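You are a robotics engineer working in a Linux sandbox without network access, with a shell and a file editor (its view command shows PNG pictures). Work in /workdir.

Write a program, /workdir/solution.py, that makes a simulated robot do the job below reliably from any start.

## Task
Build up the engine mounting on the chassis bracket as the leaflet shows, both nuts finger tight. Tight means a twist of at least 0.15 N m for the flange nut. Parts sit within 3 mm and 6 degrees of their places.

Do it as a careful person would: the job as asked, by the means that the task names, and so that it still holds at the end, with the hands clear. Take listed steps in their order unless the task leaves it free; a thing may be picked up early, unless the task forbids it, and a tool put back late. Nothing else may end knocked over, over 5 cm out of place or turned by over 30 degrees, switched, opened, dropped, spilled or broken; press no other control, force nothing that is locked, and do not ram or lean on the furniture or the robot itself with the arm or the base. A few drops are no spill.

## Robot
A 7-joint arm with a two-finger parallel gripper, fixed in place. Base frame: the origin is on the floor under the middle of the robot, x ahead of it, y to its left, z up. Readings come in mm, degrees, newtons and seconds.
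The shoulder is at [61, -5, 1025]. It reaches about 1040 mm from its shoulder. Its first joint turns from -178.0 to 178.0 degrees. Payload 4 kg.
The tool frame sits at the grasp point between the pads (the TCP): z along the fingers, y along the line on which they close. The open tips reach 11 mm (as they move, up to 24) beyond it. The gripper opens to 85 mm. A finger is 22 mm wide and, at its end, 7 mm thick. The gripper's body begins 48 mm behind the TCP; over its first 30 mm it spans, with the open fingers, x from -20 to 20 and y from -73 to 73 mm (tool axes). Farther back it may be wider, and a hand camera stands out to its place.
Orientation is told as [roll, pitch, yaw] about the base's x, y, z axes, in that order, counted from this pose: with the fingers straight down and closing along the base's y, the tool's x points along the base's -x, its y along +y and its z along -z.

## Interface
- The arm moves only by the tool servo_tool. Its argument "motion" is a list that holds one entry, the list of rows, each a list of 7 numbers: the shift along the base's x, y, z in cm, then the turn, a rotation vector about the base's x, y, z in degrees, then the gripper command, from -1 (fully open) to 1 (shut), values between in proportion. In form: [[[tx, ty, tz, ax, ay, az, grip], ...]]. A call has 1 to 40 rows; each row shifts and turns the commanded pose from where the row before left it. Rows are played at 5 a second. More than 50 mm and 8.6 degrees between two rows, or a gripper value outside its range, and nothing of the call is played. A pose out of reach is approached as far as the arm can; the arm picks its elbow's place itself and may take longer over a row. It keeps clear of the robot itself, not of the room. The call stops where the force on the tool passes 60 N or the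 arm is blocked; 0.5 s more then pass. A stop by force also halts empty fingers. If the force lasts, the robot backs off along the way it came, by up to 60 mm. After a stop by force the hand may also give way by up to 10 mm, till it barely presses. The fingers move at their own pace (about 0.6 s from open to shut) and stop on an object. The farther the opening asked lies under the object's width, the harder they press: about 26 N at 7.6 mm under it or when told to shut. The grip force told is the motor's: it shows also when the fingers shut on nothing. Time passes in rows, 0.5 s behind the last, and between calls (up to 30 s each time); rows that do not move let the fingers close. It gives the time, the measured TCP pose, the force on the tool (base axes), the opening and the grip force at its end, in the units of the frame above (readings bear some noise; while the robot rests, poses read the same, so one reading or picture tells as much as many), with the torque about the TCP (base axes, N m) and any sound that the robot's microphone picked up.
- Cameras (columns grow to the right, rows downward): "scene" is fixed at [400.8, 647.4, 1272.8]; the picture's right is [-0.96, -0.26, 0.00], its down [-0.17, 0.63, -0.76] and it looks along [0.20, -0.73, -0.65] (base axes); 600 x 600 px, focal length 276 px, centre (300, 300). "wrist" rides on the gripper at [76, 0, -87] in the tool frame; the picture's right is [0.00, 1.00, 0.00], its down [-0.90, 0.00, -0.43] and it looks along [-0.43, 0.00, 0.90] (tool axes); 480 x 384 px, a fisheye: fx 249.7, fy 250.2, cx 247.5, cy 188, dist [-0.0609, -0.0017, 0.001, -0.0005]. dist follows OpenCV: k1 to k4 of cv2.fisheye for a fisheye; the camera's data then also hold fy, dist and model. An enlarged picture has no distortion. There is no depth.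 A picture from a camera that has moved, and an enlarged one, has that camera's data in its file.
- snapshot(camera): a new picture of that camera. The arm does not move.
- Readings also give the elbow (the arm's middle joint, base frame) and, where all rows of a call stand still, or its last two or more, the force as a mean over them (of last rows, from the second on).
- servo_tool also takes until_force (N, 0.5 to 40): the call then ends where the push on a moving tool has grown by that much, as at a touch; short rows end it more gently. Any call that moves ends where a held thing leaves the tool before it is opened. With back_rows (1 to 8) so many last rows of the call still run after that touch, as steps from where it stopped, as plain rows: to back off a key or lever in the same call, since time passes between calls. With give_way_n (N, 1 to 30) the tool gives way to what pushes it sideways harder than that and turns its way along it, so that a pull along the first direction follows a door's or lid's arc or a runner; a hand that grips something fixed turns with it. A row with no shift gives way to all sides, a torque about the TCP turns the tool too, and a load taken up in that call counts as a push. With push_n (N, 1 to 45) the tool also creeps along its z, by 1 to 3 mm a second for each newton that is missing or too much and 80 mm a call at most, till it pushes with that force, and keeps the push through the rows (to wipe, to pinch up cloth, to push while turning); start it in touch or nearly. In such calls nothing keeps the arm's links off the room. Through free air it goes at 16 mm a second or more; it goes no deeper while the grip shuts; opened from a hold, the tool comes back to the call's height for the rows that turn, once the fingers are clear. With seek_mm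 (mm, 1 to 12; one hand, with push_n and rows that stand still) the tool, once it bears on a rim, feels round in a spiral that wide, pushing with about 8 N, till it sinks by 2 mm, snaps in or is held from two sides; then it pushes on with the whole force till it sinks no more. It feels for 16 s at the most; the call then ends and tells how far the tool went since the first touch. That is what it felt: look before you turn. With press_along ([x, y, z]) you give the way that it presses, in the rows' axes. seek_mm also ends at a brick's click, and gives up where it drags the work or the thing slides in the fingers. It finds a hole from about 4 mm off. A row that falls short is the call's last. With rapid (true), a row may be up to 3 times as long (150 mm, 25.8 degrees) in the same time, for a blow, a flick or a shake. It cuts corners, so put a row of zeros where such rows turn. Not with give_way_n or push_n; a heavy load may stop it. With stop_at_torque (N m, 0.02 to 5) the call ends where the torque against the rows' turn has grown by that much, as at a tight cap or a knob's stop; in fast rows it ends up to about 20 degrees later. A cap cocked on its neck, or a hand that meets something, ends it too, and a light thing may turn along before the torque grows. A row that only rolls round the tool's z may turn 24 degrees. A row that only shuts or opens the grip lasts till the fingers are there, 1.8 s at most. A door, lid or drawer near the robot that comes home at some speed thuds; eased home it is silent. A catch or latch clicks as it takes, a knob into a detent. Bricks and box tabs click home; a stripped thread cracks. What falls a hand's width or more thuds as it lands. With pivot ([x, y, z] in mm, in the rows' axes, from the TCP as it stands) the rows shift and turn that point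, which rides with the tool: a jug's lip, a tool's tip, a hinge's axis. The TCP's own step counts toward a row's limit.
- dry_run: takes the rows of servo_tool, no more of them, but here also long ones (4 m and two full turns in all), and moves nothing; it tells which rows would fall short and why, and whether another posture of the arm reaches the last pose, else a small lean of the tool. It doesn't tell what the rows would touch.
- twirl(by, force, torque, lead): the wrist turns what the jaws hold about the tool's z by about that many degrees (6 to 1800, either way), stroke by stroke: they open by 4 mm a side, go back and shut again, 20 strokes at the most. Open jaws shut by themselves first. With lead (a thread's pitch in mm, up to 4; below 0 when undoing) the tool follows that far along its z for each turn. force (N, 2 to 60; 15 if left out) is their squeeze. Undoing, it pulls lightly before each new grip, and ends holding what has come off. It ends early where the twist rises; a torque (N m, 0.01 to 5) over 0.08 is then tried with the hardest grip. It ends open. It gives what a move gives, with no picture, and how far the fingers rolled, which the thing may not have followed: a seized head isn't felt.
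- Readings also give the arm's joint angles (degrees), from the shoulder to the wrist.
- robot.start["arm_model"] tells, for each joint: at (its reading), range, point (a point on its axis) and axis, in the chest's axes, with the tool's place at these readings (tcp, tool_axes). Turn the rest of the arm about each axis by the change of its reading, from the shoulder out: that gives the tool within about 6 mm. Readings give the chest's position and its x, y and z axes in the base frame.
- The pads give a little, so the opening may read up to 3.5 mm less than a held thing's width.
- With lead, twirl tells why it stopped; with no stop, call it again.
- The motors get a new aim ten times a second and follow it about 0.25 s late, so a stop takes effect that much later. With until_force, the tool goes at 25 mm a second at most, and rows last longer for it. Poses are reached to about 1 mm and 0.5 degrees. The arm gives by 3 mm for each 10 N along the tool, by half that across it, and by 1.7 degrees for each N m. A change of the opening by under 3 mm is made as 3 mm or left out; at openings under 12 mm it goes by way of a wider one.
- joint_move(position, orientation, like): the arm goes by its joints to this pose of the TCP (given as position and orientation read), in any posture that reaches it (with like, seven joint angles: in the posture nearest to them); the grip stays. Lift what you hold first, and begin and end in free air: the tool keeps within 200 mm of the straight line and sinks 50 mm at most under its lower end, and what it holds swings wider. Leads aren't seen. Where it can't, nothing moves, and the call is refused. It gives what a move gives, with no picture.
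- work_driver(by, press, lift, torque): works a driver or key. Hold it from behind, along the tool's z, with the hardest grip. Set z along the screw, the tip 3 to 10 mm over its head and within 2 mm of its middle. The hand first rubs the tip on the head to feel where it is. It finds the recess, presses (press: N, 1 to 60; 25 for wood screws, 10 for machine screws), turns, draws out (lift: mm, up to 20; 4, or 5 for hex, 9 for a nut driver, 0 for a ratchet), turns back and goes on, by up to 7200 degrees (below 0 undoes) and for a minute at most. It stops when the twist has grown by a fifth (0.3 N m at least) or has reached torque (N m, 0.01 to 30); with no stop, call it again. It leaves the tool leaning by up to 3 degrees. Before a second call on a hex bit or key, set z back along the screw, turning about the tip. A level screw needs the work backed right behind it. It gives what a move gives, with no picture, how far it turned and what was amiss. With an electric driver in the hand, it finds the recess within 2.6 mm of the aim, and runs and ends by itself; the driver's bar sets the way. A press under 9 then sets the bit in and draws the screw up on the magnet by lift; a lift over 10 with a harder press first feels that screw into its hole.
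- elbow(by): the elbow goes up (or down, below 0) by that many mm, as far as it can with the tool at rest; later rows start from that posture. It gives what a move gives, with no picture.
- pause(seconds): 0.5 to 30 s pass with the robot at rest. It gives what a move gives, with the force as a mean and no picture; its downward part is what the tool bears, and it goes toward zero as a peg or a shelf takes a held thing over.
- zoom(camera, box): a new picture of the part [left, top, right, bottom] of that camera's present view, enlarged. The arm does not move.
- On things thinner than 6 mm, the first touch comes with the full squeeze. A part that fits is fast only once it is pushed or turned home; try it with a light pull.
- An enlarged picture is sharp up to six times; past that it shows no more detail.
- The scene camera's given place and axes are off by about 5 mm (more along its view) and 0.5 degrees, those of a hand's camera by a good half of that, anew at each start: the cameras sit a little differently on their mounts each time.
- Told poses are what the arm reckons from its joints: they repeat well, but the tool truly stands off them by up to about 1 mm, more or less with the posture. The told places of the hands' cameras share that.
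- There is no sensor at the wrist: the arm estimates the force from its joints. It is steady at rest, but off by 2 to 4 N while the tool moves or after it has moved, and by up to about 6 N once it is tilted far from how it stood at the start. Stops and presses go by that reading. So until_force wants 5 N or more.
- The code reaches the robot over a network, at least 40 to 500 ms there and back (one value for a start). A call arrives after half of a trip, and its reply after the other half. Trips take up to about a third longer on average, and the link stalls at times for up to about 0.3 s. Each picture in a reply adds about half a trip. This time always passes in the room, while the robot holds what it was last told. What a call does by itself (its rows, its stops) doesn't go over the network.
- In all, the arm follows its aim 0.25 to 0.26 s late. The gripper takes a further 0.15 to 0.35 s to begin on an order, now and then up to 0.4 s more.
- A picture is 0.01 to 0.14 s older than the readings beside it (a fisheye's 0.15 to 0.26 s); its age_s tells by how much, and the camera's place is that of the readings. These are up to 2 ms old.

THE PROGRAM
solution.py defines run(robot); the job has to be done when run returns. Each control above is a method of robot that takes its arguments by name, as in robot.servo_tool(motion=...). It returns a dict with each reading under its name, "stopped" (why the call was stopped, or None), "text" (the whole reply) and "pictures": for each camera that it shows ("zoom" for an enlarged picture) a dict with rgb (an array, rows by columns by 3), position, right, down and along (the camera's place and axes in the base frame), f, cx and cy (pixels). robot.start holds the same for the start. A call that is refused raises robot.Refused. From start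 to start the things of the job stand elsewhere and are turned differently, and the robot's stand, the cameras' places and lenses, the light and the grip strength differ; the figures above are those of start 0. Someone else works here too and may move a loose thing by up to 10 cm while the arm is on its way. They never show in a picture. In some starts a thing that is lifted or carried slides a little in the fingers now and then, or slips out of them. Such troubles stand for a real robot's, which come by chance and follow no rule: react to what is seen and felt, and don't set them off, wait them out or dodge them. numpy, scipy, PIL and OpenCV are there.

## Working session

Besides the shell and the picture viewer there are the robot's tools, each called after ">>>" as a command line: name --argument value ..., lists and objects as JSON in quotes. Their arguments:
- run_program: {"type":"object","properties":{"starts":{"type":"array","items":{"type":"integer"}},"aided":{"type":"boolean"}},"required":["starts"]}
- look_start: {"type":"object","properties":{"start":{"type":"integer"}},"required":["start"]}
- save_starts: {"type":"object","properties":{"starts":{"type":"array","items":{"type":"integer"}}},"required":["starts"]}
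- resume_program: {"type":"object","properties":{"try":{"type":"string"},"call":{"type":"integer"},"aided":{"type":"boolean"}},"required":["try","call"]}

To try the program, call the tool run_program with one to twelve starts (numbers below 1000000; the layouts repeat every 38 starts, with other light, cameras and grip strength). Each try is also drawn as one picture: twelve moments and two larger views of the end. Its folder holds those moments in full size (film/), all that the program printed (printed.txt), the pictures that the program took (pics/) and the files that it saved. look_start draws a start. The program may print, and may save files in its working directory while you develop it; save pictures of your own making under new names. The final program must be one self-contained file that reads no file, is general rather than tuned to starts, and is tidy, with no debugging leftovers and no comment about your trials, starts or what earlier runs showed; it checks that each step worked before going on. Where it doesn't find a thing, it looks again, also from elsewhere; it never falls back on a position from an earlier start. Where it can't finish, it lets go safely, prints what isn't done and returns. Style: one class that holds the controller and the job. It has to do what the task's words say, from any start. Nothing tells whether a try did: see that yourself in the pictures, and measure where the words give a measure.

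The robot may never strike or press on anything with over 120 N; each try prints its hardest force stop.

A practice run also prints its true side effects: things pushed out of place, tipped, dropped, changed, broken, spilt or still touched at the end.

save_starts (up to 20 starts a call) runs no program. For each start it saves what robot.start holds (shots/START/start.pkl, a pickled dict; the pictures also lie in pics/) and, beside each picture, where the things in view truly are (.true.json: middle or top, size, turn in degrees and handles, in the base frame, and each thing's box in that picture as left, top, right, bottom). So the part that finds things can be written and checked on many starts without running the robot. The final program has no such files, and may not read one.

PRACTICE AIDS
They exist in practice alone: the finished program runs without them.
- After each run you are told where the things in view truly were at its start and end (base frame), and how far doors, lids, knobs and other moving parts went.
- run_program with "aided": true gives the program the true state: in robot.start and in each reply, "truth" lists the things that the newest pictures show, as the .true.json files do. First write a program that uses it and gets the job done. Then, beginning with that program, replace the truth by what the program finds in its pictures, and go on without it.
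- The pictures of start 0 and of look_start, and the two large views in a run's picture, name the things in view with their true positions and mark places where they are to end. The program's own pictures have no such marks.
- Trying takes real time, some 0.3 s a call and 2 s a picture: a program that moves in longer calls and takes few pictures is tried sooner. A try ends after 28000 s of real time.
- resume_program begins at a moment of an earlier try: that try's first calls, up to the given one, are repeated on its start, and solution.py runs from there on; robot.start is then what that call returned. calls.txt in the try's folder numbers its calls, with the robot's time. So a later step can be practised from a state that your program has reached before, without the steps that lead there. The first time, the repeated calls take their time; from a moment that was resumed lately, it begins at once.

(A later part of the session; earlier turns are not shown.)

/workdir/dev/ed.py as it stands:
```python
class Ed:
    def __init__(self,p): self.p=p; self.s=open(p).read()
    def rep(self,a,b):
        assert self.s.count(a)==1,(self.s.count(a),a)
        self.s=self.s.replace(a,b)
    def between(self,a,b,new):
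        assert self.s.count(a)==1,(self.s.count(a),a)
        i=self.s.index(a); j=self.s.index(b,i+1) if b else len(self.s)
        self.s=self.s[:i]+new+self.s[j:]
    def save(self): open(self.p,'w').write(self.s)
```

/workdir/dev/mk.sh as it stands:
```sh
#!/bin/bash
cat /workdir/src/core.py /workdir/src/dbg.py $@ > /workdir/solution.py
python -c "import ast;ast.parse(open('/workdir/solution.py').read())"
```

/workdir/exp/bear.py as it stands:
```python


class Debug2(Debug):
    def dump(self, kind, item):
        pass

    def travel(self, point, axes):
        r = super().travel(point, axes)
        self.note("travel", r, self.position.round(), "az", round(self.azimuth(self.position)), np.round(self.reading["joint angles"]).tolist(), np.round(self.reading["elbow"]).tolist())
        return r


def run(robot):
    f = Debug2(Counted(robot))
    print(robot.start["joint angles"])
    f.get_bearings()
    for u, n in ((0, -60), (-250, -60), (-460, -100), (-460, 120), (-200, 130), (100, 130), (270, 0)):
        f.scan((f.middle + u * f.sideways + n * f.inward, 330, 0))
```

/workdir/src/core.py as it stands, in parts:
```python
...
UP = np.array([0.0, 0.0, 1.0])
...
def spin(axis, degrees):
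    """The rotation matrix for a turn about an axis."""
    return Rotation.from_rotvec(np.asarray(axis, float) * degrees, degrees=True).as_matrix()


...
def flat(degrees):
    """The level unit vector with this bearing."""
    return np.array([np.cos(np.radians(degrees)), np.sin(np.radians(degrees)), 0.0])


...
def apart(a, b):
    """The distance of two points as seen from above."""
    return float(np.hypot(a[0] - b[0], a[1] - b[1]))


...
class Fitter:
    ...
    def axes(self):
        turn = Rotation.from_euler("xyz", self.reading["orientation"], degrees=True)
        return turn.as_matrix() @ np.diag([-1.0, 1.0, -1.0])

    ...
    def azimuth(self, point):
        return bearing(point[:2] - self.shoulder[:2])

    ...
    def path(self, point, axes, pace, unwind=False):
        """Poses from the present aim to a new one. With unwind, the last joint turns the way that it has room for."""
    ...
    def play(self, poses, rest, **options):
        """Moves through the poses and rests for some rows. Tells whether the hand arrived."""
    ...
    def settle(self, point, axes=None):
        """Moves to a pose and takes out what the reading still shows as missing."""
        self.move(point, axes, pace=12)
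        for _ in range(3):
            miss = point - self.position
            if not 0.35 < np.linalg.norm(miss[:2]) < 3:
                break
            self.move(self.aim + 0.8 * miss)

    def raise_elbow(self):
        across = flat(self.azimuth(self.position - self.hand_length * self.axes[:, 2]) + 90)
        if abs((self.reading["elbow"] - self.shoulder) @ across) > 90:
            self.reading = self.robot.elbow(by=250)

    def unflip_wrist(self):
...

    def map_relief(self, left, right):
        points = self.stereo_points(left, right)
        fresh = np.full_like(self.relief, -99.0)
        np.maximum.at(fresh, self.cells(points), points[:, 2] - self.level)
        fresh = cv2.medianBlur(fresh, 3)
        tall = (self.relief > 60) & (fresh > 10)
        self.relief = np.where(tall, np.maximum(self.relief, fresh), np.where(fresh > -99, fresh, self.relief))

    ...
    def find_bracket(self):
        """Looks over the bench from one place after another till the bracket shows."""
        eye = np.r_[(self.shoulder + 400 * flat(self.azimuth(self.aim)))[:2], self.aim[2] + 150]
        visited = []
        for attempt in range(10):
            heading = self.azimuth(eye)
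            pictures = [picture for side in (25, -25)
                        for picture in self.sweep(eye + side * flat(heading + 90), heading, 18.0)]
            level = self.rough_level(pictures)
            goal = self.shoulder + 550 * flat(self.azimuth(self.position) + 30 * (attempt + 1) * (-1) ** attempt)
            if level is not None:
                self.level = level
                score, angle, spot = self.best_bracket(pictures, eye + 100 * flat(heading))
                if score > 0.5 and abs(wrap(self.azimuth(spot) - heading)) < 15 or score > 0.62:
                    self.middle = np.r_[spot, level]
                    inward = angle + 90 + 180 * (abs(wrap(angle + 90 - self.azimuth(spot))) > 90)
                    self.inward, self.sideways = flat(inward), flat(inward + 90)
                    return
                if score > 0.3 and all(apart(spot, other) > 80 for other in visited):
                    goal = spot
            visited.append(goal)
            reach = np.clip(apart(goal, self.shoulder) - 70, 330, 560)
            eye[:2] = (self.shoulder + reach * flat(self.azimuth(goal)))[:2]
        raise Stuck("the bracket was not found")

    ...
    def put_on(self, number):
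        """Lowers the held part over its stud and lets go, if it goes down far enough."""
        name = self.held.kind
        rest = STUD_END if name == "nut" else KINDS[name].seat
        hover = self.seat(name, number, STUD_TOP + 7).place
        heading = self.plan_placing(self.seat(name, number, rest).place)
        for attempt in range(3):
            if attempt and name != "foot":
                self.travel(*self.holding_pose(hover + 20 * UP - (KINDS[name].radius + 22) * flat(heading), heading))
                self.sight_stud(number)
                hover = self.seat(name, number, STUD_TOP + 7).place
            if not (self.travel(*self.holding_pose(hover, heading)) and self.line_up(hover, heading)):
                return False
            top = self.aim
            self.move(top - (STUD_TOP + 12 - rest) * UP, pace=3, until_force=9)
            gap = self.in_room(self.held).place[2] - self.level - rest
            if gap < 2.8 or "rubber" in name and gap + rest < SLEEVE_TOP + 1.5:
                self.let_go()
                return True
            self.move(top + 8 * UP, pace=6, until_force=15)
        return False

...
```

>>> run_program --starts '[80,42,11,57]'

```text
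start 80: the program ran to its end; ended at 209 s after 160 calls; force stops 0; side effects: none; picture: runs/040_start80/film.png
truly, at the start (base frame, mm): 
truly, at the end (base frame, mm): 
160,-124)0.91 rubber_down(212,-152)0.88 nut(-158,-30)0.80 sleeve(-133,148)0.76 sleeve(-162,25)0.74 nut(143,-107)0.52
[104] level 719.43 [ 1.32  1.07  4.68 -0.14  0.12  0.09] ([302.4, 484.7, 747.4], 0.72) ([186.3, 484.5, 747.4], 0.74)
[135] travel True [200. 376. 953.] az 70 [83.0, 13.0, 16.0, 111.0, -5.0, 48.0, 2.0] [78.0, 96.0, 1434.0]
[137] travel True [241. 358. 954.] az 64 [76.0, 13.0, 17.0, 111.0, -6.0, 48.0, 11.0] [88.0, 93.0, 1434.0]
[137] detect foot(-27,-126)0.89 rubber_up(143,-106)0.87 cup_down(-246,-50)0.95 cup_down(252,7)0.93 cup_up(182,131)0.82 rubber_down(-160,-124)0.91 nut(-157,-30)0.77
[148] travel True [435. 396. 953.] az 47 [61.0, 32.0, 23.0, 84.0, -14.0, 60.0, 10.0] [173.0, 192.0, 1382.0]
[151] travel True [466. 365. 954.] az 42 [56.0, 32.0, 23.0, 84.0, -15.0, 60.0, 15.0] [190.0, 180.0, 1382.0]
[151] detect rubber_up(-199,85)0.85 cup_down(-246,-50)0.97 cup_up(-291,49)0.89 rubber_down(-160,-124)0.89 nut(-157,-30)0.80 sleeve(-133,148)0.76 sleeve(-161,25)0.75
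[160] travel True [640. 371. 954.] az 33 [41.0, 53.0, 26.0, 43.0, -22.0, 79.0, 8.0] [319.0, 216.0, 1277.0]
[163] travel True [663. 333. 954.] az 29 [37.0, 53.0, 25.0, 43.0, -22.0, 79.0, 11.0] [333.0, 197.0, 1277.0]
[163] detect rubber_up(-199,85)0.82
[170] travel True [610. 544. 943.] az 45 [51.0, 58.0, 24.0, 37.0, -22.0, 68.0, 7.0] [288.0, 274.0, 1248.0]
[173] travel True [640. 512. 943.] az 42 [47.0, 58.0, 23.0, 37.0, -23.0, 68.0, 10.0] [306.0, 258.0, 1248.0]
[173] detect 
[180] travel True [394. 573. 954.] az 60 [68.0, 48.0, 21.0, 53.0, -17.0, 74.0, 7.0] [182.0, 288.0, 1306.0]
[183] travel True [431. 550. 954.] az 56 [64.0, 48.0, 20.0, 52.0, -17.0, 74.0, 11.0] [204.0, 279.0, 1305.0]
[183] detect rubber_up(-199,85)0.90 cup_up(-291,50)0.90 cup_down(-247,-50)0.93 sleeve(-133,148)0.72 sleeve(-162,25)0.64
[193] travel True [116. 556. 953.] az 85 [93.0, 32.0, 15.0, 81.0, -10.0, 60.0, 6.0] [52.0, 226.0, 1379.0]
[195] travel True [160. 549. 954.] az 80 [88.0, 32.0, 15.0, 81.0, -10.0, 60.0, 11.0] [73.0, 226.0, 1380.0]
[195] detect rubber_up(-199,86)0.90 cup_up(182,131)0.90 cup_down(251,8)0.94 sleeve(-133,148)0.86 nut(278,124)0.72 sleeve(-162,25)0.79 nut(-157,-30)0.69
[205] travel True [-34. 419. 954.] az 103 [87.0, 18.0, -20.0, 106.0, 8.0, 50.0, -10.0] [72.0, 126.0, 1426.0]
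[208] travel True [  9. 427. 954.] az 98 [81.0, 18.0, -19.0, 105.0, 7.0, 50.0, -3.0] [85.0, 125.0, 1426.0]
[208] detect rubber_up(143,-105)0.84 cup_down(251,8)0.96 cup_up(182,131)0.85 nut(277,124)0.80 sleeve(359,-70)0.57

start 42: the program ran to its end; ended at 187 s after 126 calls; force stops 0; side effects: none; picture: runs/040_start42/film.png
truly, at the start (base frame, mm): 
truly, at the end (base frame, mm): 
up(182,128)0.83 rubber_down(-160,-127)0.85 nut(-157,-33)0.77 sleeve(-133,146)0.76 nut(278,121)0.68 sleeve(-162,22)0.71
[80] level 719.27 [ 2.05 -0.   -6.53 -0.27 -0.19 -0.04] ([303.6, 485.2, 747.3], 0.75) ([187.6, 485.4, 747.3], 0.73)
[110] travel True [203. 379. 952.] az 70 [64.0, 14.0, -7.0, 110.0, 3.0, 48.0, -6.0] [109.0, 89.0, 1433.0]
[113] travel True [243. 362. 953.] az 64 [58.0, 14.0, -6.0, 110.0, 2.0, 48.0, 2.0] [119.0, 83.0, 1433.0]
[113] detect foot(-26,-129)0.86 cup_down(-246,-53)0.96 rubber_up(144,-108)0.80 cup_down(252,5)0.92 cup_up(182,128)0.84 rubber_down(-159,-127)0.85 nut(-157,-33)0.76 sleeve(-161,22)0.80
[124] travel True [437. 400. 953.] az 47 [49.0, 31.0, 4.0, 82.0, -2.0, 59.0, -0.0] [208.0, 162.0, 1384.0]
[127] travel True [468. 368. 953.] az 42 [44.0, 31.0, 4.0, 82.0, -3.0, 59.0, 5.0] [221.0, 148.0, 1384.0]
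[127] detect cup_down(-246,-53)0.95 cup_up(-291,47)0.86 rubber_up(-199,83)0.78 rubber_down(-159,-127)0.85 nut(-157,-33)0.77 sleeve(-133,145)0.80 sleeve(-161,22)0.74
[137] travel True [642. 374. 952.] az 33 [36.0, 53.0, 9.0, 41.0, -7.0, 78.0, 1.0] [336.0, 191.0, 1279.0]
[140] travel True [665. 338. 953.] az 29 [32.0, 53.0, 8.0, 41.0, -7.0, 78.0, 5.0] [349.0, 171.0, 1279.0]
[140] detect rubber_up(-199,83)0.79
[148] travel True [611. 548. 942.] az 45 [47.0, 58.0, 6.0, 34.0, -5.0, 68.0, 0.0] [309.0, 256.0, 1246.0]
[151] travel True [641. 516. 942.] az 42 [43.0, 58.0, 5.0, 34.0, -6.0, 68.0, 4.0] [326.0, 238.0, 1247.0]
[151] detect 
[158] travel True [395. 577. 953.] az 60 [61.0, 48.0, 4.0, 50.0, -3.0, 74.0, -0.0] [215.0, 273.0, 1306.0]
[161] travel True [433. 554. 953.] az 56 [57.0, 48.0, 4.0, 50.0, -3.0, 74.0, 4.0] [234.0, 261.0, 1305.0]
[161] detect rubber_up(-199,83)0.87 cup_up(-290,47)0.87 cup_down(-246,-53)0.88 sleeve(-133,145)0.75 sleeve(-161,22)0.67
[171] travel True [117. 560. 953.] az 85 [82.0, 33.0, -3.0, 79.0, 2.0, 60.0, -3.0] [95.0, 226.0, 1378.0]
[174] travel True [160. 553. 952.] az 80 [77.0, 33.0, -3.0, 79.0, 2.0, 60.0, 2.0] [115.0, 222.0, 1378.0]
[174] detect rubber_up(-199,83)0.85 cup_up(182,128)0.89 cup_down(252,5)0.93 sleeve(-133,145)0.91 sleeve(-162,22)0.83 nut(278,121)0.73 nut(-157,-33)0.68
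[184] travel True [-33. 422. 953.] az 103 [86.0, 19.0, -22.0, 104.0, 10.0, 50.0, -12.0] [75.0, 132.0, 1424.0]
[186] travel True [ 10. 431. 953.] az 97 [80.0, 19.0, -22.0, 104.0, 9.0, 50.0, -5.0] [90.0, 130.0, 1424.0]
[186] detect cup_down(252,5)0.97 rubber_up(144,-108)0.78 cup_up(182,128)0.83 nut(278,121)0.77 sleeve(359,-72)0.58

start 11: the program ran to its end; ended at 174 s after 134 calls; force stops 0; side effects: none; picture: runs/040_start11/film.png
truly, at the start (base frame, mm): 
truly, at the end (base frame, mm): 
up_up(196,137)0.79 rubber_down(-245,-55)0.90 rubber_down(245,-150)0.83 nut(-136,-49)0.78 nut(80,95)0.71 sleeve(-62,92)0.74 sleeve(-171,77)0.68
[80] level 719.89 [ 1.21 -3.31 -1.75 -0.16 -0.02 -0.22] ([485.2, -303.1, 747.9], 0.63) ([485.1, -187.1, 747.9], 0.68)
[110] travel True [ 381. -190.  954.] az -30 [-51.0, 11.0, -24.0, 114.0, 7.0, 48.0, -10.0] [106.0, -66.0, 1438.0]
[112] travel True [ 357. -227.  954.] az -37 [-57.0, 11.0, -22.0, 114.0, 5.0, 47.0, -1.0] [98.0, -69.0, 1438.0]
[112] detect foot(-20,-133)0.87 rubber_up(174,-32)0.79 cup_down(253,-40)0.92 cup_up(196,137)0.76 rubber_down(-245,-55)0.86 nut(-137,-49)0.78 nut(80,95)0.72
[122] travel True [ 401. -430.  954.] az -51 [-60.0, 32.0, -15.0, 82.0, 10.0, 59.0, -9.0] [164.0, -196.0, 1382.0]
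[124] travel True [ 366. -456.  954.] az -56 [-65.0, 32.0, -14.0, 82.0, 9.0, 59.0, -4.0] [148.0, -204.0, 1382.0]
[124] detect cup_down(-277,38)0.96 cup_up(-238,144)0.85 rubber_down(-245,-55)0.89 nut(-135,-49)0.76 sleeve(-171,78)0.78 sleeve(-61,93)0.71
[132] travel True [ 375. -637.  954.] az -63 [-66.0, 58.0, -8.0, 31.0, 7.0, 84.0, -4.0] [202.0, -325.0, 1251.0]
[134] travel True [ 335. -656.  954.] az -67 [-69.0, 58.0, -8.0, 31.0, 7.0, 84.0, 0.0] [180.0, -334.0, 1251.0]
[134] detect 
[140] travel True [ 550. -602.  943.] az -51 [-54.0, 58.0, -10.0, 34.0, 10.0, 68.0, -5.0] [268.0, -291.0, 1246.0]
[143] travel True [ 515. -629.  942.] az -54 [-57.0, 59.0, -11.0, 34.0, 10.0, 68.0, -1.0] [248.0, -305.0, 1245.0]
[143] detect 
[150] travel True [ 575. -388.  953.] az -37 [-43.0, 45.0, -14.0, 57.0, 11.0, 70.0, -8.0] [273.0, -208.0, 1322.0]
[153] travel True [ 548. -422.  954.] az -40 [-47.0, 45.0, -14.0, 57.0, 11.0, 71.0, -3.0] [258.0, -224.0, 1321.0]
[153] detect cup_up(-238,145)0.94 cup_down(-278,38)0.94 rubber_down(-245,-54)0.83 sleeve(-62,92)0.64 sleeve(-171,77)0.53
[162] travel True [ 555. -107.  954.] az -12 [-27.0, 28.0, -22.0, 90.0, 13.0, 56.0, -13.0] [230.0, -94.0, 1398.0]
[164] travel True [ 544. -150.  954.] az -17 [-33.0, 28.0, -24.0, 90.0, 13.0, 56.0, -8.0] [221.0, -113.0, 1397.0]
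[164] detect cup_up(196,137)0.85 nut(80,95)0.76 sleeve(-171,77)0.80 sleeve(-62,92)0.69 nut(-136,-49)0.57
[171] travel True [416.  43. 954.] az 7 [-22.0, 10.0, -33.0, 116.0, 9.0, 47.0, -12.0] [124.0, -33.0, 1439.0]
[174] travel True [419.  -1. 954.] az 0 [-28.0, 10.0, -31.0, 116.0, 7.0, 47.0, -3.0] [119.0, -39.0, 1440.0]
[174] detect rubber_up(174,-31)0.85 cup_down(253,-40)0.96 cup_up(196,137)0.83 nut(80,95)0.75 sleeve(356,-65)0.56

start 57: the program ran to its end; ended at 214 s after 149 calls; force stops 0; side effects: none; picture: runs/040_start57/film.png
truly, at the start (base frame, mm): 
truly, at the end (base frame, mm): 
2)0.71 sleeve(-135,-79)0.66
[118] level 719.75 [-1.3  -1.    3.85  0.23 -0.12 -0.36] ([484.7, -203.6, 747.7], 0.64) ([484.6, -87.6, 747.7], 0.71)
[146] travel True [ 370. -103.  953.] az -18 [-36.0, 5.0, -19.0, 122.0, 3.0, 46.0, -6.0] [83.0, -23.0, 1444.0]
[148] travel True [ 353. -144.  953.] az -26 [-41.0, 4.0, -15.0, 122.0, 1.0, 46.0, 4.0] [80.0, -25.0, 1444.0]
[148] detect foot(13,-122)0.89 rubber_up(129,110)0.80 cup_down(-241,-48)0.94 cup_down(237,19)0.93 cup_up(-153,21)0.86 cup_up(160,-69)0.85 rubber_down(-250,-134)0.80 sleeve(-135,-79)0.80
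[158] travel True [ 393. -336.  953.] az -45 [-49.0, 22.0, -6.0, 98.0, 3.0, 52.0, -5.0] [159.0, -123.0, 1415.0]
[160] travel True [ 361. -365.  953.] az -50 [-55.0, 22.0, -5.0, 98.0, 2.0, 52.0, 2.0] [147.0, -132.0, 1415.0]
[160] detect rubber_up(-221,96)0.83 cup_down(-241,-48)0.96 cup_up(-153,21)0.87 rubber_down(-250,-134)0.87 sleeve(-103,142)0.83 nut(-46,103)0.72 sleeve(-135,-79)0.73
[169] travel True [ 369. -541.  953.] az -60 [-60.0, 41.0, -0.0, 64.0, 1.0, 67.0, -2.0] [192.0, -243.0, 1342.0]
[171] travel True [ 331. -562.  953.] az -64 [-65.0, 41.0, -0.0, 64.0, 0.0, 67.0, 3.0] [173.0, -253.0, 1342.0]
[171] detect rubber_up(-221,96)0.83 nut(-338,85)0.75
[179] travel True [ 563. -534.  950.] az -46 [-47.0, 58.0, -1.0, 32.0, 1.0, 79.0, -2.0] [298.0, -264.0, 1250.0]
[182] travel True [ 530. -563.  949.] az -50 [-51.0, 58.0, -2.0, 32.0, 1.0, 79.0, 2.0] [280.0, -280.0, 1250.0]
[182] detect nut(-338,85)0.84
[188] travel True [ 568. -296.  954.] az -30 [-34.0, 36.0, -7.0, 73.0, 5.0, 63.0, -5.0] [264.0, -144.0, 1364.0]
[190] travel True [ 544. -333.  953.] az -34 [-39.0, 36.0, -7.0, 73.0, 4.0, 63.0, -0.0] [252.0, -160.0, 1363.0]
[190] detect rubber_up(-221,96)0.88 cup_up(-153,22)0.88 cup_down(-241,-48)0.92 nut(-339,84)0.82 nut(-46,103)0.75 sleeve(-103,142)0.71
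[200] travel True [548. -21. 954.] az -2 [-14.0, 25.0, -16.0, 94.0, 10.0, 54.0, -11.0] [229.0, -47.0, 1407.0]
[202] travel True [546. -64. 953.] az -7 [-19.0, 25.0, -16.0, 94.0, 8.0, 54.0, -4.0] [225.0, -63.0, 1407.0]
[202] detect rubber_up(129,111)0.87 cup_down(237,20)0.95 cup_up(-153,21)0.86 nut(-47,103)0.78 sleeve(-103,142)0.76
[211] travel True [413. 125. 953.] az 19 [-2.0, 12.0, -26.0, 114.0, 8.0, 48.0, -12.0] [143.0, -9.0, 1437.0]
[213] travel True [425.  83. 953.] az 13 [-8.0, 12.0, -24.0, 114.0, 6.0, 47.0, -3.0] [140.0, -18.0, 1438.0]
[213] detect rubber_up(129,111)0.87 cup_down(237,20)0.96 cup_up(160,-68)0.86 rubber_down(257,-116)0.88 sleeve(359,-65)0.55
```

```bash
cd /workdir && python - <<'E'
import sys; sys.path.insert(0,'dev')
from ed import Ed
e=Ed('src/core.py')
e.rep('''    def raise_elbow(self):
        across = flat(self.azimuth(self.position - self.hand_length * self.axes[:, 2]) + 90)
        if abs((self.reading["elbow"] - self.shoulder) @ across) > 90:
            self.reading = self.robot.elbow(by=250)
''','''    def raise_elbow(self, slack=90.0):
        """Brings the elbow back over the line to the wrist if it has swung aside by more than the slack."""
        across = flat(self.azimuth(self.position - self.hand_length * self.axes[:, 2]) + 90)
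        if abs((self.reading["elbow"] - self.shoulder) @ across) > slack:
            self.reading = self.robot.elbow(by=250)

    def face_front(self):
        """Swings the whole arm towards the front, where the stand's mast leaves the elbow room to rise."""
        turn = np.clip(self.azimuth(self.aim), -50, 50) - self.azimuth(self.aim)
        swings = [spin(UP, angle) for angle in np.linspace(0, turn, int(abs(turn) / 3) + 2)[1:]]
        self.play([(self.shoulder + swing @ (self.aim - self.shoulder), swing @ self.aim_axes) for swing in swings], 1)
''')
e.rep('''        for _ in range(3):
            route, turns = self.route(point, axes, pace)
''','''        for attempt in range(3):
            if attempt:
                self.raise_elbow(10)
            route, turns = self.route(point, axes, pace)
''')
e.rep('''    def map_relief(self, left, right):
        points''','''    def map_relief(self, left, right):
        if apart(left[0]["eye"], right[0]["eye"]) < 25:
            return
        points''')
e.rep('''        eye = np.r_[(self.shoulder + 400 * flat(self.azimuth(self.aim)))[:2], self.aim[2] + 150]
        visited = []
        for attempt in range(10):
''','''        self.face_front()
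        eye = np.r_[(self.shoulder + 400 * flat(self.azimuth(self.aim)))[:2], self.aim[2] + 150]
        step, visited = -30 if self.azimuth(eye) > 0 else 30, []
        for _ in range(12):
''')
e.rep('''            goal = self.shoulder + 550 * flat(self.azimuth(self.position) + 30 * (attempt + 1) * (-1) ** attempt)
''','''            step = step if abs(heading + step) < 85 else -step
            goal = self.shoulder + 550 * flat(heading + step)
''')
e.rep('''            eye[:2] = (self.shoulder + reach * flat(self.azimuth(goal)))[:2]
''','''            eye[:2] = (self.shoulder + reach * flat(np.clip(self.azimuth(goal), -80, 80)))[:2]
''')
e.save()
E
diff dev/core_036.py src/core.py; awk 'length>120' src/core.py; dev/mk.sh exp/bear.py; grep -c face_front solution.py
```

```text
251c251,252
<     def raise_elbow(self):
---
>     def raise_elbow(self, slack=90.0):
>         """Brings the elbow back over the line to the wrist if it has swung aside by more than the slack."""
253c254
<         if abs((self.reading["elbow"] - self.shoulder) @ across) > 90:
---
>         if abs((self.reading["elbow"] - self.shoulder) @ across) > slack:
255a257,262
>     def face_front(self):
>         """Swings the whole arm towards the front, where the stand's mast leaves the elbow room to rise."""
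>         turn = np.clip(self.azimuth(self.aim), -50, 50) - self.azimuth(self.aim)
>         swings = [spin(UP, angle) for angle in np.linspace(0, turn, int(abs(turn) / 3) + 2)[1:]]
>         self.play([(self.shoulder + swing @ (self.aim - self.shoulder), swing @ self.aim_axes) for swing in swings], 1)
> 
293c300,302
<         for _ in range(3):
---
>         for attempt in range(3):
>             if attempt:
>                 self.raise_elbow(10)
663a673,674
>         if apart(left[0]["eye"], right[0]["eye"]) < 25:
>             return
735a747
>         self.face_front()
737,738c749,750
<         visited = []
<         for attempt in range(10):
---
>         step, visited = -30 if self.azimuth(eye) > 0 else 30, []
>         for _ in range(12):
743c755,756
<             goal = self.shoulder + 550 * flat(self.azimuth(self.position) + 30 * (attempt + 1) * (-1) ** attempt)
---
>             step = step if abs(heading + step) < 85 else -step
>             goal = self.shoulder + 550 * flat(heading + step)
756c769
<             eye[:2] = (self.shoulder + reach * flat(self.azimuth(goal)))[:2]
---
>             eye[:2] = (self.shoulder + reach * flat(np.clip(self.azimuth(goal), -80, 80)))[:2]
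2
```

>>> run_program --starts '[80,11,57,194]'

```text
start 80: the program ran to its end; ended at 189 s after 127 calls; force stops 0; side effects: none; picture: runs/041_start80/film.png
truly, at the start (base frame, mm): 
truly, at the end (base frame, mm): 
 rubber_down(-161,-124)0.91 rubber_down(211,-151)0.88 nut(-159,-30)0.79 sleeve(-163,25)0.78 nut(276,124)0.67 sleeve(-135,148)0.72
[82] level 719.68 [ 1.38  1.31  4.53 -0.08  0.12  0.12] ([302.5, 484.8, 747.7], 0.69) ([186.5, 484.5, 747.7], 0.7)
[110] travel True [199. 375. 954.] az 70 [76.0, 13.0, 7.0, 111.0, -2.0, 48.0, -1.0] [88.0, 91.0, 1435.0]
[113] travel True [240. 357. 954.] az 64 [70.0, 13.0, 8.0, 111.0, -3.0, 48.0, 7.0] [98.0, 88.0, 1435.0]
[113] detect foot(-28,-126)0.89 rubber_up(142,-106)0.86 cup_down(-248,-50)0.96 cup_down(250,8)0.93 cup_up(180,131)0.82 rubber_down(-161,-124)0.91 nut(-159,-30)0.78
[124] travel True [434. 396. 954.] az 47 [57.0, 31.0, 16.0, 84.0, -10.0, 59.0, 6.0] [184.0, 179.0, 1385.0]
[127] travel True [465. 364. 954.] az 42 [52.0, 31.0, 16.0, 84.0, -10.0, 59.0, 11.0] [200.0, 167.0, 1385.0]
[127] detect rubber_up(-201,85)0.84 cup_down(-248,-50)0.96 cup_up(-292,49)0.87 rubber_down(-161,-124)0.89 nut(-158,-30)0.80 sleeve(-134,148)0.78 sleeve(-163,25)0.75
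[137] travel True [638. 370. 954.] az 33 [38.0, 52.0, 17.0, 43.0, -14.0, 78.0, 5.0] [324.0, 202.0, 1283.0]
[139] travel True [661. 333. 954.] az 29 [35.0, 52.0, 19.0, 43.0, -16.0, 78.0, 9.0] [337.0, 186.0, 1282.0]
[139] detect rubber_up(-201,86)0.82
[148] travel True [608. 544. 943.] az 45 [49.0, 57.0, 16.0, 38.0, -15.0, 67.0, 4.0] [295.0, 264.0, 1253.0]
[150] travel True [638. 511. 943.] az 42 [45.0, 57.0, 15.0, 37.0, -15.0, 67.0, 8.0] [312.0, 248.0, 1253.0]
[150] detect 
[158] travel True [392. 572. 954.] az 60 [65.0, 47.0, 13.0, 53.0, -10.0, 73.0, 4.0] [195.0, 279.0, 1310.0]
[161] travel True [430. 550. 954.] az 56 [61.0, 47.0, 13.0, 52.0, -10.0, 73.0, 8.0] [215.0, 268.0, 1310.0]
[161] detect rubber_up(-201,86)0.90 cup_up(-292,50)0.90 cup_down(-248,-50)0.93 sleeve(-134,148)0.74 sleeve(-163,25)0.62
[172] travel True [114. 555. 954.] az 85 [89.0, 32.0, 8.0, 80.0, -4.0, 60.0, 2.0] [70.0, 225.0, 1381.0]
[175] travel True [159. 549. 954.] az 80 [84.0, 32.0, 7.0, 80.0, -5.0, 60.0, 7.0] [90.0, 223.0, 1380.0]
[175] detect cup_up(180,131)0.90 cup_down(250,8)0.94 rubber_up(-199,86)0.79 sleeve(-135,148)0.84 sleeve(-163,25)0.80 nut(276,124)0.71 nut(-158,-30)0.69
[185] travel True [-36. 418. 954.] az 104 [87.0, 18.0, -20.0, 105.0, 9.0, 50.0, -11.0] [72.0, 127.0, 1426.0]
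[188] travel True [  8. 426. 954.] az 98 [81.0, 18.0, -20.0, 105.0, 8.0, 50.0, -3.0] [85.0, 125.0, 1426.0]
[188] detect rubber_up(142,-105)0.85 cup_down(250,8)0.97 cup_up(180,131)0.85 nut(276,124)0.79 sleeve(357,-70)0.57

start 11: the program ran to its end; ended at 164 s after 127 calls; force stops 0; side effects: none; picture: runs/041_start11/film.png
truly, at the start (base frame, mm): 
truly, at the end (base frame, mm): 
96 rubber_up(144,-148)0.81 cup_down(252,-43)0.94 rubber_up(172,-35)0.80 cup_up(-239,141)0.84 cup_up(195,134)0.81 rubber_down(-247,-58)0.89 rubber_down(243,-153)0.84 nut(-138,-52)0.79 nut(78,92)0.72 sleeve(-173,74)0.70
[70] level 720.0 [ 1.07 -3.11 -2.   -0.13  0.01 -0.22] ([485.4, -303.3, 748.0], 0.65) ([485.0, -187.3, 748.0], 0.69)
[96] travel True [ 384. -189.  954.] az -30 [-46.0, 11.0, -18.0, 114.0, 5.0, 47.0, -8.0] [110.0, -60.0, 1438.0]
[98] travel True [ 360. -226.  954.] az -36 [-52.0, 11.0, -16.0, 114.0, 3.0, 47.0, 1.0] [104.0, -64.0, 1438.0]
[98] detect foot(-21,-136)0.88 cup_down(252,-43)0.92 rubber_up(172,-35)0.79 cup_up(195,134)0.78 rubber_down(-247,-58)0.84 nut(-138,-52)0.81 nut(79,92)0.72
[110] travel True [ 405. -429.  954.] az -51 [-56.0, 32.0, -8.0, 82.0, 6.0, 59.0, -6.0] [178.0, -186.0, 1383.0]
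[112] travel True [ 369. -455.  954.] az -55 [-61.0, 32.0, -8.0, 82.0, 5.0, 59.0, -0.0] [162.0, -196.0, 1383.0]
[112] detect cup_down(-279,35)0.97 cup_up(-239,141)0.88 rubber_down(-247,-58)0.89 nut(-137,-52)0.76 sleeve(-172,74)0.82
[121] travel True [ 378. -636.  954.] az -63 [-64.0, 57.0, -4.0, 31.0, 4.0, 84.0, -2.0] [207.0, -322.0, 1252.0]
[123] travel True [ 338. -654.  954.] az -67 [-68.0, 57.0, -4.0, 31.0, 3.0, 84.0, 2.0] [186.0, -331.0, 1252.0]
[123] detect 
[130] travel True [ 553. -600.  943.] az -50 [-52.0, 58.0, -4.0, 35.0, 5.0, 67.0, -3.0] [277.0, -283.0, 1248.0]
[132] travel True [ 518. -628.  942.] az -54 [-56.0, 58.0, -5.0, 34.0, 4.0, 67.0, 1.0] [257.0, -298.0, 1247.0]
[132] detect 
[140] travel True [ 579. -386.  954.] az -36 [-40.0, 45.0, -9.0, 57.0, 7.0, 70.0, -5.0] [283.0, -197.0, 1322.0]
[142] travel True [ 551. -420.  953.] az -40 [-45.0, 45.0, -9.0, 57.0, 6.0, 70.0, -1.0] [268.0, -213.0, 1322.0]
[142] detect cup_up(-239,141)0.95 cup_down(-279,35)0.94 rubber_down(-247,-58)0.82 sleeve(-173,75)0.57
[152] travel True [ 559. -106.  954.] az -12 [-23.0, 28.0, -17.0, 90.0, 11.0, 56.0, -11.0] [236.0, -81.0, 1398.0]
[154] travel True [ 548. -148.  954.] az -17 [-29.0, 28.0, -17.0, 90.0, 10.0, 56.0, -5.0] [227.0, -97.0, 1399.0]
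[154] detect cup_up(195,134)0.88 nut(78,91)0.78 sleeve(-173,74)0.81 nut(-138,-52)0.56
[161] travel True [420.  45. 954.] az 7 [-16.0, 10.0, -26.0, 116.0, 7.0, 47.0, -11.0] [128.0, -25.0, 1439.0]
[163] travel True [423.   1. 954.] az 0 [-22.0, 10.0, -24.0, 116.0, 5.0, 47.0, -2.0] [124.0, -32.0, 1440.0]
[163] detect rubber_up(173,-35)0.85 cup_down(251,-43)0.96 cup_up(195,134)0.85 nut(78,92)0.77 sleeve(355,-68)0.55

start 57: the program ran to its end; ended at 179 s after 127 calls; force stops 0; side effects: none; picture: runs/041_start57/film.png
truly, at the start (base frame, mm): 
truly, at the end (base frame, mm): 
0.73 sleeve(-134,-76)0.70
[78] level 719.15 [-1.11 -1.14  4.12  0.29 -0.13 -0.32] ([484.8, -203.7, 747.2], 0.65) ([484.8, -87.7, 747.2], 0.69)
[104] travel True [ 368. -105.  953.] az -18 [-38.0, 5.0, -20.0, 122.0, 3.0, 46.0, -6.0] [82.0, -24.0, 1444.0]
[107] travel True [ 351. -145.  953.] az -26 [-43.0, 4.0, -17.0, 122.0, 1.0, 46.0, 4.0] [79.0, -26.0, 1444.0]
[107] detect foot(13,-119)0.89 rubber_up(129,113)0.82 cup_up(160,-66)0.88 cup_down(-241,-46)0.94 cup_down(238,22)0.93 cup_up(-153,24)0.84 rubber_down(-250,-132)0.81 sleeve(-135,-77)0.81
[117] travel True [ 391. -337.  953.] az -45 [-52.0, 22.0, -9.0, 98.0, 5.0, 52.0, -6.0] [154.0, -128.0, 1415.0]
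[119] travel True [ 359. -367.  953.] az -50 [-57.0, 22.0, -8.0, 98.0, 4.0, 52.0, 0.0] [141.0, -137.0, 1414.0]
[119] detect rubber_up(-221,98)0.83 cup_down(-242,-46)0.97 cup_up(-153,24)0.88 rubber_down(-251,-132)0.87 sleeve(-103,145)0.84 nut(-46,106)0.72 sleeve(-135,-76)0.72
[129] travel True [ 367. -542.  953.] az -60 [-62.0, 41.0, -3.0, 64.0, 3.0, 67.0, -3.0] [185.0, -247.0, 1342.0]
[131] travel True [ 329. -564.  953.] az -64 [-66.0, 41.0, -3.0, 64.0, 2.0, 67.0, 1.0] [166.0, -257.0, 1341.0]
[131] detect rubber_up(-222,98)0.82 nut(-338,87)0.76
[139] travel True [ 562. -535.  949.] az -46 [-48.0, 58.0, -4.0, 32.0, 4.0, 78.0, -2.0] [294.0, -266.0, 1251.0]
[141] travel True [ 529. -564.  949.] az -50 [-52.0, 58.0, -4.0, 32.0, 3.0, 78.0, 1.0] [276.0, -282.0, 1250.0]
[141] detect nut(-338,87)0.82
[150] travel True [ 567. -297.  953.] az -30 [-36.0, 37.0, -9.0, 73.0, 7.0, 63.0, -6.0] [261.0, -150.0, 1363.0]
[152] travel True [ 543. -334.  953.] az -34 [-40.0, 37.0, -9.0, 73.0, 6.0, 63.0, -1.0] [248.0, -166.0, 1363.0]
[152] detect rubber_up(-222,98)0.88 cup_up(-153,24)0.88 cup_down(-241,-46)0.92 nut(-339,87)0.83 nut(-46,106)0.76 sleeve(-103,145)0.73
[163] travel True [547. -22. 953.] az -2 [-16.0, 25.0, -19.0, 94.0, 11.0, 54.0, -12.0] [229.0, -54.0, 1406.0]
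[166] travel True [543. -66. 953.] az -8 [-21.0, 25.0, -19.0, 94.0, 10.0, 54.0, -6.0] [223.0, -69.0, 1406.0]
[166] detect rubber_up(129,113)0.86 cup_down(238,22)0.95 cup_up(-152,24)0.86 nut(-47,106)0.79 sleeve(-103,145)0.79
[175] travel True [412. 124. 953.] az 19 [-5.0, 12.0, -29.0, 114.0, 9.0, 48.0, -13.0] [143.0, -13.0, 1437.0]
[178] travel True [424.  82. 953.] az 13 [-11.0, 12.0, -27.0, 114.0, 7.0, 47.0, -3.0] [139.0, -22.0, 1437.0]
[178] detect rubber_up(129,113)0.87 cup_down(238,22)0.97 cup_up(160,-66)0.87 rubber_down(257,-113)0.88 sleeve(360,-62)0.57

start 194: the program ran to its end; ended at 205 s after 127 calls; force stops 0; side effects: none; picture: runs/041_start194/film.png
truly, at the start (base frame, mm): 
truly, at the end (base frame, mm): 
wn(-160,-117)0.92 rubber_down(212,-145)0.90 nut(-158,-23)0.78 nut(277,130)0.68 sleeve(-162,31)0.73 sleeve(-134,155)0.64
[90] level 719.45 [-1.35 -3.99  0.54 -0.11 -0.03  0.05] ([303.4, 485.0, 747.4], 0.71) ([187.5, 485.1, 747.4], 0.72)
[118] travel True [202. 369. 954.] az 70 [78.0, 12.0, 10.0, 112.0, -3.0, 48.0, 0.0] [85.0, 88.0, 1435.0]
[122] travel True [243. 351. 954.] az 63 [71.0, 12.0, 11.0, 112.0, -4.0, 48.0, 9.0] [95.0, 85.0, 1435.0]
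[122] detect foot(-27,-120)0.89 rubber_up(143,-99)0.87 cup_down(-247,-44)0.96 cup_down(251,14)0.93 cup_up(181,137)0.82 rubber_down(-160,-117)0.92 nut(-158,-23)0.73
[134] travel True [437. 390. 953.] az 46 [59.0, 31.0, 21.0, 84.0, -13.0, 59.0, 8.0] [177.0, 184.0, 1385.0]
[137] travel True [468. 358. 953.] az 42 [54.0, 31.0, 20.0, 84.0, -13.0, 59.0, 14.0] [194.0, 173.0, 1385.0]
[137] detect rubber_up(-200,92)0.85 cup_down(-247,-43)0.96 cup_up(-291,56)0.87 rubber_down(-160,-117)0.90 nut(-157,-23)0.76 sleeve(-133,155)0.75 sleeve(-162,32)0.68
[147] travel True [642. 365. 954.] az 32 [39.0, 52.0, 22.0, 44.0, -18.0, 78.0, 6.0] [322.0, 207.0, 1281.0]
[151] travel True [664. 327. 953.] az 29 [36.0, 52.0, 23.0, 44.0, -19.0, 79.0, 11.0] [334.0, 191.0, 1281.0]
[151] detect rubber_up(-201,92)0.81
[160] travel True [611. 537. 942.] az 45 [50.0, 56.0, 19.0, 39.0, -18.0, 66.0, 5.0] [291.0, 266.0, 1255.0]
[163] travel True [640. 506. 942.] az 41 [47.0, 57.0, 21.0, 39.0, -21.0, 67.0, 10.0] [307.0, 253.0, 1254.0]
[163] detect 
[171] travel True [395. 566. 953.] az 60 [67.0, 47.0, 19.0, 54.0, -15.0, 73.0, 7.0] [185.0, 281.0, 1312.0]
[175] travel True [432. 543. 954.] az 56 [63.0, 47.0, 18.0, 54.0, -15.0, 73.0, 11.0] [206.0, 271.0, 1312.0]
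[175] detect rubber_up(-200,92)0.94 cup_up(-291,56)0.91 cup_down(-247,-43)0.92 sleeve(-134,155)0.71 sleeve(-162,32)0.61
[185] travel True [117. 548. 954.] az 85 [91.0, 31.0, 12.0, 82.0, -7.0, 59.0, 4.0] [61.0, 220.0, 1383.0]
[189] travel True [161. 542. 953.] az 80 [87.0, 32.0, 13.0, 82.0, -9.0, 59.0, 10.0] [78.0, 221.0, 1382.0]
[189] detect cup_up(181,137)0.89 cup_down(251,14)0.95 rubber_up(-197,91)0.69 sleeve(-134,154)0.83 sleeve(-162,31)0.82 nut(277,130)0.73 nut(-158,-23)0.69
[200] travel True [-33. 412. 954.] az 103 [85.0, 18.0, -23.0, 106.0, 10.0, 50.0, -12.0] [77.0, 123.0, 1427.0]
[204] travel True [ 10. 420. 954.] az 97 [78.0, 17.0, -23.0, 106.0, 8.0, 50.0, -5.0] [91.0, 120.0, 1427.0]
[204] detect rubber_up(143,-99)0.86 cup_down(251,14)0.96 cup_up(181,137)0.81 nut(277,130)0.75 sleeve(358,-63)0.55
```

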